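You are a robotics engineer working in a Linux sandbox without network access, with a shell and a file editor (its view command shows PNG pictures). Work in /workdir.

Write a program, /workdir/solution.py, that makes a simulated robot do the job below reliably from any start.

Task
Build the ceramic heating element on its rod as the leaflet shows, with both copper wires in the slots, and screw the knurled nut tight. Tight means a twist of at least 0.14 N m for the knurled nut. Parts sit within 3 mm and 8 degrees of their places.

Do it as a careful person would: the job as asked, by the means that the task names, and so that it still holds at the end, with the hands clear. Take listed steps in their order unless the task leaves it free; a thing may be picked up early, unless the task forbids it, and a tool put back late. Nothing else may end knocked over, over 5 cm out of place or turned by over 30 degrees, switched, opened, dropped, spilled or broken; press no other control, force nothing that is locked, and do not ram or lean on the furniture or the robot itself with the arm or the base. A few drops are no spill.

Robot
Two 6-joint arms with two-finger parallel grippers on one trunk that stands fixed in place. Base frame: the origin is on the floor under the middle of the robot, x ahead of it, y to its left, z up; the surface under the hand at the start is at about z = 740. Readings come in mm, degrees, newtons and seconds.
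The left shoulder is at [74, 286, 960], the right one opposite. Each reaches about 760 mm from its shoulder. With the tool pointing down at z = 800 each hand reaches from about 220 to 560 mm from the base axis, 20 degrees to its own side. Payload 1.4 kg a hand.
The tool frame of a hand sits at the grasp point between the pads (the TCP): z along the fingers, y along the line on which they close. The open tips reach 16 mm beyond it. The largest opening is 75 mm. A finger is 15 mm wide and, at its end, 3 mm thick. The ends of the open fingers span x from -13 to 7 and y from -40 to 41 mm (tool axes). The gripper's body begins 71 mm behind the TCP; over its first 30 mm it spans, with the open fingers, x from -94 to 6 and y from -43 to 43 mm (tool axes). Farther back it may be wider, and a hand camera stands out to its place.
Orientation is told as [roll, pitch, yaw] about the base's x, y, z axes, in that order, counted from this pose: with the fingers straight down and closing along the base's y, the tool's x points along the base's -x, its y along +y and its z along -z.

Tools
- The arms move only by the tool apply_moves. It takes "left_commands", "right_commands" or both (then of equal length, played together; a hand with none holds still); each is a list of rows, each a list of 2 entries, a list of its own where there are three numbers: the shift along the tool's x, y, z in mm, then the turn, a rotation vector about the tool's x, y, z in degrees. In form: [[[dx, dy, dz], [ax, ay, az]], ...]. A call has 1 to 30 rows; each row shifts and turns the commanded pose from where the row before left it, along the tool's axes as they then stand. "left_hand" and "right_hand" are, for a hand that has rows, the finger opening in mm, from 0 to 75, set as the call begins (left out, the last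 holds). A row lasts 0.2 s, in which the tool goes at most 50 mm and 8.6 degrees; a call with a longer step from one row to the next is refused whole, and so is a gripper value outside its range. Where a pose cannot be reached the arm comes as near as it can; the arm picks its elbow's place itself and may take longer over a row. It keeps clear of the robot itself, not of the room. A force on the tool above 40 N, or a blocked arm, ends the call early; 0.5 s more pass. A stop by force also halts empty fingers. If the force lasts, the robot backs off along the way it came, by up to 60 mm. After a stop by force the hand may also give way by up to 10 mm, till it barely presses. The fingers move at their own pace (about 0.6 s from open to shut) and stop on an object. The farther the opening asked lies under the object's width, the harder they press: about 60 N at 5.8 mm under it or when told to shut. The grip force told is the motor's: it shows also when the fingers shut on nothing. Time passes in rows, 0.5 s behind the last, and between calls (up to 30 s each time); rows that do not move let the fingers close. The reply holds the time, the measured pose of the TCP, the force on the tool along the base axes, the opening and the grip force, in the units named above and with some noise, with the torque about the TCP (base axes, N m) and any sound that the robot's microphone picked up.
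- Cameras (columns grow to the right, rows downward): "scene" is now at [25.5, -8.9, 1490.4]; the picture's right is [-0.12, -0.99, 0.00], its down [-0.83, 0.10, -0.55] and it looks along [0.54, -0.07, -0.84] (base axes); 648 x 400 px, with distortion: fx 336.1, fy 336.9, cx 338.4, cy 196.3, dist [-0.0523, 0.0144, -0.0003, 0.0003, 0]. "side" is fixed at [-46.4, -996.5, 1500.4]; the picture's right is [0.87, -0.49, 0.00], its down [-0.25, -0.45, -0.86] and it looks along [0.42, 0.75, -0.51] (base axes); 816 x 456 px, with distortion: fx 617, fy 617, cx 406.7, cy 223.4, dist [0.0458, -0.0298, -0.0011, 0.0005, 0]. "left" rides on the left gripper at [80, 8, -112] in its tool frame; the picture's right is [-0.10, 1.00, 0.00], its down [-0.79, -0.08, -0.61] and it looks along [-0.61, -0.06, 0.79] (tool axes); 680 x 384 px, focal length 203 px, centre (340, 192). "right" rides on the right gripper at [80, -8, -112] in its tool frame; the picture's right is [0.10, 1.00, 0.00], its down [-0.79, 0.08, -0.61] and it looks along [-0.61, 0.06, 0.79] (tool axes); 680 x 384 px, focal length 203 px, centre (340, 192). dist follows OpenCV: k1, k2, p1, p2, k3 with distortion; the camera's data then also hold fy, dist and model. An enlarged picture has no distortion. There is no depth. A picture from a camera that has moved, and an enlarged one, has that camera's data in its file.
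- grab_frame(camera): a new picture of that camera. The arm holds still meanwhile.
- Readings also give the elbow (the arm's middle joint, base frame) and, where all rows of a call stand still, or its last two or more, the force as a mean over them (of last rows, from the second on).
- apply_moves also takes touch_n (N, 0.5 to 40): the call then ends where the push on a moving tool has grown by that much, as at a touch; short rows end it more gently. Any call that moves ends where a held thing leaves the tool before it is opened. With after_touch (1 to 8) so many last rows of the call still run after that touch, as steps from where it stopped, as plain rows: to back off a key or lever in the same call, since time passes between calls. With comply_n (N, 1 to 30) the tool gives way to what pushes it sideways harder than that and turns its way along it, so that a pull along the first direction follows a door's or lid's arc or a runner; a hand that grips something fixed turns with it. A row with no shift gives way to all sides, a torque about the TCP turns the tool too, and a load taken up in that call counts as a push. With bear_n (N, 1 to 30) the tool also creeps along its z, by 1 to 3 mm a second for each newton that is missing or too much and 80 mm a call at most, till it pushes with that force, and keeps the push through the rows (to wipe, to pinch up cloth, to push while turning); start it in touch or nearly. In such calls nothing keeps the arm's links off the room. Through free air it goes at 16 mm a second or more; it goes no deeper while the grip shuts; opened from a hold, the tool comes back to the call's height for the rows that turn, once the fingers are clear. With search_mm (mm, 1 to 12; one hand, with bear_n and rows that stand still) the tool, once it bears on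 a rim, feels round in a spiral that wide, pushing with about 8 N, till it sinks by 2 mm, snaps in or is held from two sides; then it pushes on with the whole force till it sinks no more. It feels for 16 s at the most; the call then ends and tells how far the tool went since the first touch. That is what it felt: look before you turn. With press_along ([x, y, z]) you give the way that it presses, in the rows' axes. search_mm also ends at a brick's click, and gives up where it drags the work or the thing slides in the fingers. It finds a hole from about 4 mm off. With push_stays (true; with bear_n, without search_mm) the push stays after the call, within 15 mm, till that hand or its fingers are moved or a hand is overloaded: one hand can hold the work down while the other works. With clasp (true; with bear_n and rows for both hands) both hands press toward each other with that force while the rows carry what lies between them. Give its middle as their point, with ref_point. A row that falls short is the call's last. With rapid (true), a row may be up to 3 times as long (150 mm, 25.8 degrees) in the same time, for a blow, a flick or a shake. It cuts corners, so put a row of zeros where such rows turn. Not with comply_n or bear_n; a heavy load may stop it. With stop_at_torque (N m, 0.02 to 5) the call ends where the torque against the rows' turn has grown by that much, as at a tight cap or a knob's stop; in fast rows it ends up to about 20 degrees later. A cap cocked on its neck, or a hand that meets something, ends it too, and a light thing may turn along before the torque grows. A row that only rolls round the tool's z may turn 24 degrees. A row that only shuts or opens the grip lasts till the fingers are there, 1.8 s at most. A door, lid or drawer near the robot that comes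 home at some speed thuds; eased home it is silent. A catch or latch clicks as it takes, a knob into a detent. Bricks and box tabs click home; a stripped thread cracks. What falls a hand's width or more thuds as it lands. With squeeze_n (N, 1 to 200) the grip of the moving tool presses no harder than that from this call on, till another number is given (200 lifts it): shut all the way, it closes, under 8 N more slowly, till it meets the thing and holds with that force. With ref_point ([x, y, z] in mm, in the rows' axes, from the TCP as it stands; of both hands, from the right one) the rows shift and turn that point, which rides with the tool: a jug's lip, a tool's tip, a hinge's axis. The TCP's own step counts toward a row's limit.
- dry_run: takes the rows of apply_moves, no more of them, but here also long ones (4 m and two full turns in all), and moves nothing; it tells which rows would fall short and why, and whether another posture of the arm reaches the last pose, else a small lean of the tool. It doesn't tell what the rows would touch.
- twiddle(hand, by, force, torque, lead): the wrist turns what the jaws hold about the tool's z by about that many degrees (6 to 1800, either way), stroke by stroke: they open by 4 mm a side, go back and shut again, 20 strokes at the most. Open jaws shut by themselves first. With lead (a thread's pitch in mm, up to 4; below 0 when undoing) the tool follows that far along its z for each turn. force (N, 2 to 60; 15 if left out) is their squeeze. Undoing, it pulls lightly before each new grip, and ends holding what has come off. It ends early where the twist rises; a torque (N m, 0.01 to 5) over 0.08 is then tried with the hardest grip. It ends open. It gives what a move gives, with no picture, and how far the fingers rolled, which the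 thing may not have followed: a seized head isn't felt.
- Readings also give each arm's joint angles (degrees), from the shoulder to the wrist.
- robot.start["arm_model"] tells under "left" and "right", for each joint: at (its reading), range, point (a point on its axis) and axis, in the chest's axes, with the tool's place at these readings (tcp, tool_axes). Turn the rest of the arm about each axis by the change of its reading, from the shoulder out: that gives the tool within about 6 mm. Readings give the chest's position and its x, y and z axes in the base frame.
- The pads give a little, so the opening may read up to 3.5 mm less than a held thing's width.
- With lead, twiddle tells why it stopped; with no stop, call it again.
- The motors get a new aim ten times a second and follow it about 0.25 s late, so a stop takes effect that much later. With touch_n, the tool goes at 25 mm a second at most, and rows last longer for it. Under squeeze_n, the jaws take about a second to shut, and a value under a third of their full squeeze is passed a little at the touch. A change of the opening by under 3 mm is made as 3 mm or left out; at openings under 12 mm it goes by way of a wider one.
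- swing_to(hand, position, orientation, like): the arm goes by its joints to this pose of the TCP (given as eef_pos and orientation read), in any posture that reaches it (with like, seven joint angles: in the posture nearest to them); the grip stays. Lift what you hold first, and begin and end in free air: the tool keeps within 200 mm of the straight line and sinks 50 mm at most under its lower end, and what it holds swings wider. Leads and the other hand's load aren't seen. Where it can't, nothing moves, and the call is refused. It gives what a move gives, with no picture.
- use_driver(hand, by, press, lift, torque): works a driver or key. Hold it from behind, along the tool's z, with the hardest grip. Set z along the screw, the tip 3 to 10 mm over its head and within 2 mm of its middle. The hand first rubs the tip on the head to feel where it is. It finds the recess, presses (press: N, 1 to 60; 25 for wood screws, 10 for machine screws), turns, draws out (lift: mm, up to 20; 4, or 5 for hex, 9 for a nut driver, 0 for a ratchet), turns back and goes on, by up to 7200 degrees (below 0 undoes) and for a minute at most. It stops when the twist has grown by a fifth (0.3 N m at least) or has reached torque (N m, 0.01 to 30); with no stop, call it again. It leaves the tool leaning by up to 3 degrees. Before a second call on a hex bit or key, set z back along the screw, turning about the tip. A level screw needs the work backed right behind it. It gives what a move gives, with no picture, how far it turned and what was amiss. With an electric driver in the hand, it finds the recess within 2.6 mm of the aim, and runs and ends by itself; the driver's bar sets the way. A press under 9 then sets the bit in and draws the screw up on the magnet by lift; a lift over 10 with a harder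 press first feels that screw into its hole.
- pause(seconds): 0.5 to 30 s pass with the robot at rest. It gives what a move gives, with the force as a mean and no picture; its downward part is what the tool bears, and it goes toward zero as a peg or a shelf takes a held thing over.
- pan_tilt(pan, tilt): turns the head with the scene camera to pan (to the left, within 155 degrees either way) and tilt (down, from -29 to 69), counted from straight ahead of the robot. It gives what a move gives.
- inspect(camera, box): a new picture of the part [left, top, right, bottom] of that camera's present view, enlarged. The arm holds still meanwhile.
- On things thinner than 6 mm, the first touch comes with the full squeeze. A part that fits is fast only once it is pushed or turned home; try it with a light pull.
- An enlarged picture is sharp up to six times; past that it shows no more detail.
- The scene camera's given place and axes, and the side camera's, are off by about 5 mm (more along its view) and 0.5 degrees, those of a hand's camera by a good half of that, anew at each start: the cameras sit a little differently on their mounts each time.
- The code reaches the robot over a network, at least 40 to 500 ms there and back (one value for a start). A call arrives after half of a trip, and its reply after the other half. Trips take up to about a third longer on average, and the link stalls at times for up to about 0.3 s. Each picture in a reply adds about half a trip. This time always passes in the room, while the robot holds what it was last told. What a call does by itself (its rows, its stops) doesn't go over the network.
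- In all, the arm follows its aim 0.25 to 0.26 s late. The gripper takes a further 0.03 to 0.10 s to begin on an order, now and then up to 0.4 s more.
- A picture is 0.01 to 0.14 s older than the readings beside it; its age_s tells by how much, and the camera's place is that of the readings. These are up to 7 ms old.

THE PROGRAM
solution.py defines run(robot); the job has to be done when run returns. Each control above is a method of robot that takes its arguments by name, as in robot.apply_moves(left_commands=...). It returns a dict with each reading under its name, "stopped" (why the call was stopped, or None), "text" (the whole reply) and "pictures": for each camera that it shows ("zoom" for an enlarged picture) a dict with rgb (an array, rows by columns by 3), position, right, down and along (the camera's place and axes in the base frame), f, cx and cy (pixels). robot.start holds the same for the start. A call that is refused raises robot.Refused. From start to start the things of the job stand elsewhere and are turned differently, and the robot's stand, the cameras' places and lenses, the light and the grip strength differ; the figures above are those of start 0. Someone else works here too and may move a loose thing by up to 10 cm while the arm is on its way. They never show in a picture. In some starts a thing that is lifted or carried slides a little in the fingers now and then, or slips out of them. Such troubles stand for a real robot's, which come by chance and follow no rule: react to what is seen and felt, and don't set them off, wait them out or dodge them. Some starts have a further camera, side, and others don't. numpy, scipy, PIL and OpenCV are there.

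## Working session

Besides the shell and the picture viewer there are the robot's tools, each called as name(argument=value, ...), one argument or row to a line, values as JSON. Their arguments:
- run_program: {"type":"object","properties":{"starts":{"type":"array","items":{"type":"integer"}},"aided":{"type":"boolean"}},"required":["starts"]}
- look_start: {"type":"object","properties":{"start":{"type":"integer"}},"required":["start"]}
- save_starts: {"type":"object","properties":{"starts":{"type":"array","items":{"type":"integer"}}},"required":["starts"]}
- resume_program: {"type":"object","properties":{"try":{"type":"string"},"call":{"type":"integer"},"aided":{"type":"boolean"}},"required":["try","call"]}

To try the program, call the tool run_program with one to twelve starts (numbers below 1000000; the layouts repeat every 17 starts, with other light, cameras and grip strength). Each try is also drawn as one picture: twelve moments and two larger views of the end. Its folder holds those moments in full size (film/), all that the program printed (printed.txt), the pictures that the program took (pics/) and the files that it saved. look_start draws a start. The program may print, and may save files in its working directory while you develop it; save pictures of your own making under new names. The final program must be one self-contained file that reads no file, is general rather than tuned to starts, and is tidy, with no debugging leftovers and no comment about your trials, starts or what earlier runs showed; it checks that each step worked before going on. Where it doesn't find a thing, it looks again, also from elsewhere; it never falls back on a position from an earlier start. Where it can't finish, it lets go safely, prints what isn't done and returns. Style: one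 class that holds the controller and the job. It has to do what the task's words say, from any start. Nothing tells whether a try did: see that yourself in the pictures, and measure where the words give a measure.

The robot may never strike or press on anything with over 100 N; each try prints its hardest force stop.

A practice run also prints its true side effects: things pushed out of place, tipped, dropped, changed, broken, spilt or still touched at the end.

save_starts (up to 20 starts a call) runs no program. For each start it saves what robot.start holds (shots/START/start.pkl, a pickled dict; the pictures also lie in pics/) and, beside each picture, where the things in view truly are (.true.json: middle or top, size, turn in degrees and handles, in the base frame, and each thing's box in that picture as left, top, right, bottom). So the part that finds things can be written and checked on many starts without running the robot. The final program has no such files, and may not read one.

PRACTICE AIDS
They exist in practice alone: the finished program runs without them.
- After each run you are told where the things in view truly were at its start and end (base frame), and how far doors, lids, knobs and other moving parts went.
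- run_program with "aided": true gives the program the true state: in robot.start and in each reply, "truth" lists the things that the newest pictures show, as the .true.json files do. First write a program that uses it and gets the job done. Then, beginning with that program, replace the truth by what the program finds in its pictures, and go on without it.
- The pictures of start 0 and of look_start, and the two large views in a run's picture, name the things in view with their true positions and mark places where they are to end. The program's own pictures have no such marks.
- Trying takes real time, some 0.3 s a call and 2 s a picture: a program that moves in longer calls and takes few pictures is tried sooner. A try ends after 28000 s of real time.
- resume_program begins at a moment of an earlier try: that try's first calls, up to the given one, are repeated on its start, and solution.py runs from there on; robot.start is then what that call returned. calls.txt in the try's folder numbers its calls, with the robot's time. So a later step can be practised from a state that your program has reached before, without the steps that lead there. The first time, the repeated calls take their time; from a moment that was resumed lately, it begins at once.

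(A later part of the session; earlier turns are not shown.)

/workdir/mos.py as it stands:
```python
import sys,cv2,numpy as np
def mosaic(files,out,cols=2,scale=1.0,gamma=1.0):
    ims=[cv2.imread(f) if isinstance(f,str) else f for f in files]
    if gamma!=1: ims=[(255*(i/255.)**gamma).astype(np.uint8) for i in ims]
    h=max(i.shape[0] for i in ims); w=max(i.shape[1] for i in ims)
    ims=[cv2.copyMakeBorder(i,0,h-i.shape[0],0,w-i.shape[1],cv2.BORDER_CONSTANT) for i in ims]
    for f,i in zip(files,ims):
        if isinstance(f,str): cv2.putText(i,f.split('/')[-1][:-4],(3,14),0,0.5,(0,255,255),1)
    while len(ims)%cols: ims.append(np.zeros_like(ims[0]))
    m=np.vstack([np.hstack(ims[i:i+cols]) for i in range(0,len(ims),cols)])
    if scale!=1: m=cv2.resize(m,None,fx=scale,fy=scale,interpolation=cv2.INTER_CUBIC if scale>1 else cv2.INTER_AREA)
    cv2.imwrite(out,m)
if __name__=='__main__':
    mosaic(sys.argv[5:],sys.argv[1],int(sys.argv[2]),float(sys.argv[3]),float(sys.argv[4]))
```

```bash
cd /workdir; cat $(ls -d runs/* | tail -1)/out.txt | cut -c1-230
```

```text
[4 7s] seen 0.8797425627708435 [-7.32  6.66  5.    0.34 -0.77  0.87]
[7 13s] seen 0.8560535311698914 [-0.37 -0.62 -0.79  0.04 -0.03 -0.23]
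[10 21s] seen 0.8866662979125977 [-0.26  0.73 -0.05  0.02 -0.03  0.21]
[10 21s] at r [553.9 -70.2 775.7] err [-0.4  -1.49  0.34 -0.13  0.12 -0.16] F [-0.2, 0.8, 0.1] M [-0.05, 0.01, -0.02] gap 59.9 0.1
[11 25s] closed r [553.8 -70.2 775.7] err [-0.5  -1.49  0.34 -0.19  0.12 -0.13] F [-0.7, -1.2, 0.1] M [0.02, -0.01, 0.01] gap 34.6 20.4
[13 27s] held 0.8416215181350708 [3.   1.17 9.76] [ 0.35 -0.15  0.12  0.02  0.04  0.15] [(562, -79, 806, 77, 2)]
[16 30s] first [0.86 0.78] own [ 5.92 -8.28 16.99 -1.43  1.99 -2.28] true [ 8. -8. 17.] (88, 2) (520, 0, 833, -90, 0) rod [513.29   4.92 920.04]
[19 37s] near [0.71 0.75] own [-2.81  0.41  3.75 -0.52  0.83  0.48] true [-2.  0.  4.] (91, 1) (520, 0, 833, -90, 0) rod [513.76   2.84 919.96]
[19 37s] --- offset (0, 0)
[24 52s] hover4 [0.78 0.73] own [-0.28 -0.49  5.79 -0.07 -0.34 -0.15] true [ 1. -1.  6.] (90, 0) (520, 0, 833, -90, 0) rod [513.84   3.04 919.83]
[26 57s] hover1 [0.8  0.76] own [ 1.67 -0.14  5.19 -0.27  0.71 -0.01] true [ 1. -1.  6.] (91, 0) (520, 0, 833, -90, 0) rod [512.1    2.94 920.71]
[31 73s] hover4 [0.78 0.73] own [-0.96  0.32  6.33  0.16  0.16  0.1 ] true [-1.  0.  7.] (91, 1) (520, 0, 833, -90, 0) rod [513.01   3.14 920.43]
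[32 76s] dip r [506.5   1.7 931.3] err [-1.59  0.01  2.55  0.11  0.07 -0.01] F [0.0, -1.3, 0.6] M [0.02, 0.02, 0.0] gap 34.6 19.7
[33 76s] dipped [0.65 0.78] own [-1.65 -0.08 -7.72 -0.59  0.99 -0.18] true [-1.  0. -7.] (91, 1) (520, 0, 833, -90, 0) rod [513.07   3.48 919.43]
[34 78s] --- offset (0, 0.8)
[39 94s] hover4 [0.69 0.74] own [-0.55  0.49  3.59 -0.19  0.19  0.06] true [0. 0. 4.] (91, 1) (520, 0, 833, -90, 0) rod [513.04   3.67 919.93]
[43 106s] hover3 [0.78 0.74] own [ 1.9   1.19  5.12 -0.18  0.62  0.22] true [0. 1. 7.] (91, 1) (520, 0, 833, -90, 0) rod [511.42   2.97 920.9 ]
[48 122s] hover4 [0.75 0.74] own [-0.63  0.37  6.9   0.02 -0.15 -0.17] true [-2.  0.  8.] (91, 2) (520, 0, 833, -90, 0) rod [512.28   3.26 920.26]
[49 125s] dip r [505.8   1.1 935.4] err [-0.32  0.69  7.34  0.34 -0.43 -0.17] F [-0.9, -0.9, -0.3] M [-0.01, 0.0, -0.01] gap 34.6 19.7
[50 125s] dipped [0.67 0.74] own [-1.47  0.12 -3.38 -0.58  0.29 -0.12] true [-2.  0. -3.] (91, 1) (520, 0, 833, -90, 0) rod [512.51   2.99 919.15]
[51 128s] --- offset (0, -1.2)
[56 143s] hover4 [0.74 0.7 ] own [-3.23 -1.92  6.89 -0.1  -0.3   0.24] true [-1. -2.  6.] (91, 1) (520, 0, 833, -90, 0) rod [515.17   3.63 918.84]
[61 159s] hover4 [0.78 0.74] own [ 0.58 -1.64  5.57 -0.18 -0.11 -0.4 ] true [ 2. -1.  5.] (90, 1) (520, 0, 833, -90, 0) rod [514.47   3.79 919.1 ]
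[66 175s] hover4 [0.79 0.7 ] own [ 1.15 -1.01  6.79  0.12  0.03  0.03] true [ 1. -1.  7.] (91, 1) (520, 0, 833, -90, 0) rod [513.13   3.55 919.92]
[67 178s] dip r [508.1  -0.1 930.8] err [-0.48  1.99  3.71  0.28 -0.04 -0.09] F [-0.2, 0.5, 0.1] M [-0.03, 0.05, -0.03] gap 34.6 19.8
[68 178s] dipped [0.64 0.7 ] own [ 0.19 -0.89 -8.39 -0.92  1.18  0.32] true [ 1. -1. -8.] (91, 1) (520, -1, 833, -90, 0) rod [512.95   2.   919.4 ]
[69 180s] --- offset (0, 1.5)
[75 200s] hover5 [0.79 0.7 ] own [-2.87  2.07  5.38  0.08 -0.34  0.57] true [-1.  2.  5.] (91, 1) (520, 0, 833, -90, 0) rod [515.41   3.33 919.22]
[80 216s] hover4 [0.77 0.8 ] own [ 1.03  1.93  7.6   0.09 -0.16 -0.29] true [3. 2. 8.] (91, 1) (520, 0, 833, -90, 0) rod [514.79   3.43 919.31]
[84 228s] hover3 [0.8  0.73] own [1.23 2.29 5.24 0.05 0.16 0.21] true [2. 2. 6.] (91, 0) (520, 0, 833, -90, 0) rod [513.88   2.74 920.14]
[85 230s] dip r [511.    3.8 938.5] err [ 3.13  3.32 10.37  1.   -0.97 -0.26] F [-0.4, 0.0, 1.1] M [0.01, 0.02, -0.02] gap 34.6 19.9
[86 230s] dipped [0.66 0.76] own [ 2.31  3.12 -0.42 -0.08  0.26  0.28] true [3. 3. 0.] (91, 0) (520, 0, 833, -90, 0) rod [513.59   2.78 918.95]
[87 233s] --- offset (1, 0)
[91 245s] hover3 [0.82 0.74] own [ 1.46 -0.34  5.47 -0.1  -0.01 -0.26] true [ 2. -1.  6.] (91, 1) (520, 0, 833, -90, 0) rod [513.48   3.4  919.99]
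[95 257s] hover3 [0.81 0.74] own [ 1.25 -0.6   5.09  0.02  0.08  0.05] true [ 2. -1.  6.] (91, 1) (520, 0, 833, -90, 0) rod [513.35   3.54 920.1 ]
[97 261s] hover1 [0.79 0.74] own [-1.04  0.3   5.9   0.05 -0.51 -0.04] true [2. 0. 6.] (91, 1) (520, 0, 833, -90, 0) rod [515.26   3.74 919.12]
[98 264s] dip r [507.9   2.7 932.2] err [ 0.71  4.23  2.92  0.31 -0.38 -0.17] F [-0.9, -0.7, 0.0] M [0.03, 0.01, 0.04] gap 34.6 19.5
[99 264s] dipped [0.65 0.76] own [-1.06 -0.31 -6.12 -0.69  0.15 -0.43] true [ 1.  0. -6.] (91, 1) (520, 0, 833, -90, 0) rod [514.19   4.2  918.8 ]
[100 267s] --- offset (-1.3, 0)
[104 278s] hover3 [0.69 0.75] own [-0.64  0.23  3.53  0.14 -0.04 -0.07] true [1. 0. 4.] (92, 0) (520, 0, 833, -90, 0) rod [514.2    4.33 919.33]
[108 291s] hover3 [0.78 0.75] own [-1.37  1.05  6.68 -0.04  0.07  0.34] true [0. 1. 7.] (92, 0) (520, 0, 833, -90, 0) rod [514.1    3.65 919.84]
[111 299s] hover2 [0.77 0.74] own [-1.13  0.12  5.12 -0.    0.34  0.07] true [0. 0. 6.] (91, 0) (520, 0, 833, -90, 0) rod [514.17   2.88 920.04]
[112 302s] dip r [507.8   0.4 932.8] err [ 0.9   3.1   1.96  0.33 -0.23 -0.37] F [-0.1, 0.1, -0.9] M [0.0, 0.03, -0.03] gap 34.6 18.5
[113 302s] dipped [0.67 0.8 ] own [-1.73 -0.21 -6.16 -0.63  1.    0.29] true [ 0.  0. -6.] (91, 1) (520, 0, 833, -90, 0) rod [514.01   2.96 919.06]
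[114 305s] --- offset (0, -2)
[118 316s] hover3 [0.8  0.72] own [ 0.21 -2.75  6.49 -0.06  0.17 -0.21] true [ 1. -3.  7.] (91, 0) (520, 0, 833, -90, 0) rod [513.87   3.35 919.73]
[121 324s] hover2 [0.79 0.76] own [ 0.05 -2.47  5.51 -0.05  0.1  -0.11] true [ 1. -3.  6.] (91, 0) (520, 0, 833, -90, 0) rod [513.77   3.93 919.68]
[122 327s] dip r [508.9  -0.2 937.5] err [ 2.47  3.92  6.15  0.66 -0.74 -0.32] F [-0.6, 0.4, -0.7] M [-0.01, 0.02, -0.02] gap 34.6 19.5
[123 327s] dipped [0.69 0.78] own [-0.01 -1.32 -1.35 -0.57  0.33  0.31] true [ 2. -1. -1.] (91, 0) (520, -1, 833, -90, 0) rod [513.49   3.61 918.86]
[124 330s] --- offset (0, 0)
[129 345s] hover4 [0.71 0.78] own [-3.93 -0.87  6.59 -0.05 -0.17  0.13] true [1. 0. 5.] (91, 0) (520, 0, 833, -90, 0) rod [517.35   3.81 918.18]
[131 350s] hover1 [0.77 0.73] own [ 4.1   1.53  5.5  -0.03  0.58  0.2 ] true [5. 1. 6.] (91, 0) (520, 0, 833, -90, 0) rod [513.66   2.88 920.08]
[137 369s] hover5 [0.81 0.72] own [-0.29 -0.64  5.63 -0.07  0.07 -0.17] true [ 1. -1.  6.] (91, 0) (520, 0, 833, -90, 0) rod [513.29   3.85 920.05]
[138 372s] dip r [507.6   0.9 933.7] err [ 1.52  3.46  1.91  0.35 -0.37 -0.33] F [-0.4, -0.3, -0.5] M [0.0, 0.0, 0.0] gap 34.4 19.7
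[139 372s] dipped [0.65 0.76] own [-0.72 -0.96 -5.36 -0.7   0.69 -0.06] true [ 0. -1. -5.] (91, 1) (520, 0, 833, -90, 0) rod [513.27   3.82 919.2 ]
[140 374s] slide r [509.    1.  915.3] err [ 2.92  3.56  2.51  0.18 -0.2  -0.47] F [0.0, -0.3, 1.0] M [-0.05, 0.0, 0.02] gap 34.4 19.3
[140 374s] [(521, -1, 902, 91, 1)] [(520, 0, 833, -90, 0)]
[142 376s] slide r [508.7   1.1 895.7] err [ 2.62  3.66  1.91  0.18 -0.2  -0.47] F [-0.6, 1.3, 0.6] M [-0.01, 0.02, 0.0] gap 34.4 19.3
[142 376s] [(521, -1, 882, 91, 1)] [(520, 0, 833, -90, 0)]
[144 378s] slide r [508.6   1.4 877.5] err [ 2.52  3.96  2.71  0.26 -0.28 -0.5 ] F [0.3, 0.2, 0.0] M [-0.02, 0.02, -0.01] gap 34.4 19.0
[144 378s] [(521, -1, 864, 91, 1)] [(520, 0, 833, -90, 0)]
[146 381s] slide r [508.8   1.6 858.8] err [ 2.72  4.16  3.01  0.25 -0.18 -0.4 ] F [-1.2, -0.4, 0.9] M [0.0, 0.0, -0.01] gap 34.4 19.2
[146 381s] [(521, -1, 845, 91, 1)] [(520, 0, 833, -90, 0)]
[148 383s] slide r [508.6   1.7 839.6] err [ 2.52  4.26  2.81  0.25 -0.18 -0.4 ] F [-1.3, 0.4, 0.0] M [-0.03, 0.04, 0.01] gap 34.4 19.3
[148 383s] [(521, 0, 826, 91, 1)] [(520, 0, 833, -90, 0)]
[150 385s] slide r [508.7   2.  820.5] err [ 2.62  4.56  2.71  0.16 -0.1  -0.47] F [0.0, 0.1, -0.1] M [-0.03, 0.02, -0.02] gap 34.4 19.1
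[150 385s] [(521, 0, 807, 91, 1)] [(520, 0, 833, -90, 0)]
[152 387s] open r [510.3   3.4 821.2] err [ 4.22  5.96  3.41  0.58 -0.54 -0.41] F [0.9, 0.0, 1.2] M [0.0, 0.01, 0.04] gap 60.5 0.0
[152 387s] [(520, 0, 789, 91, 0)] [(520, 0, 833, -90, 0)]
[153 388s] [(520, 0, 789, 91, 0)] [(520, 0, 833, -90, 0)]
```

```bash
cd /workdir/runs/011_start5 && python3 ../../mos.py /tmp/a.png 2 1 1 v0129_own.jpg v0043_own.jpg v0016_wide.jpg v0139_own.jpg v0151_slide.jpg v0154_done.jpg
```

```text
(no output)
```

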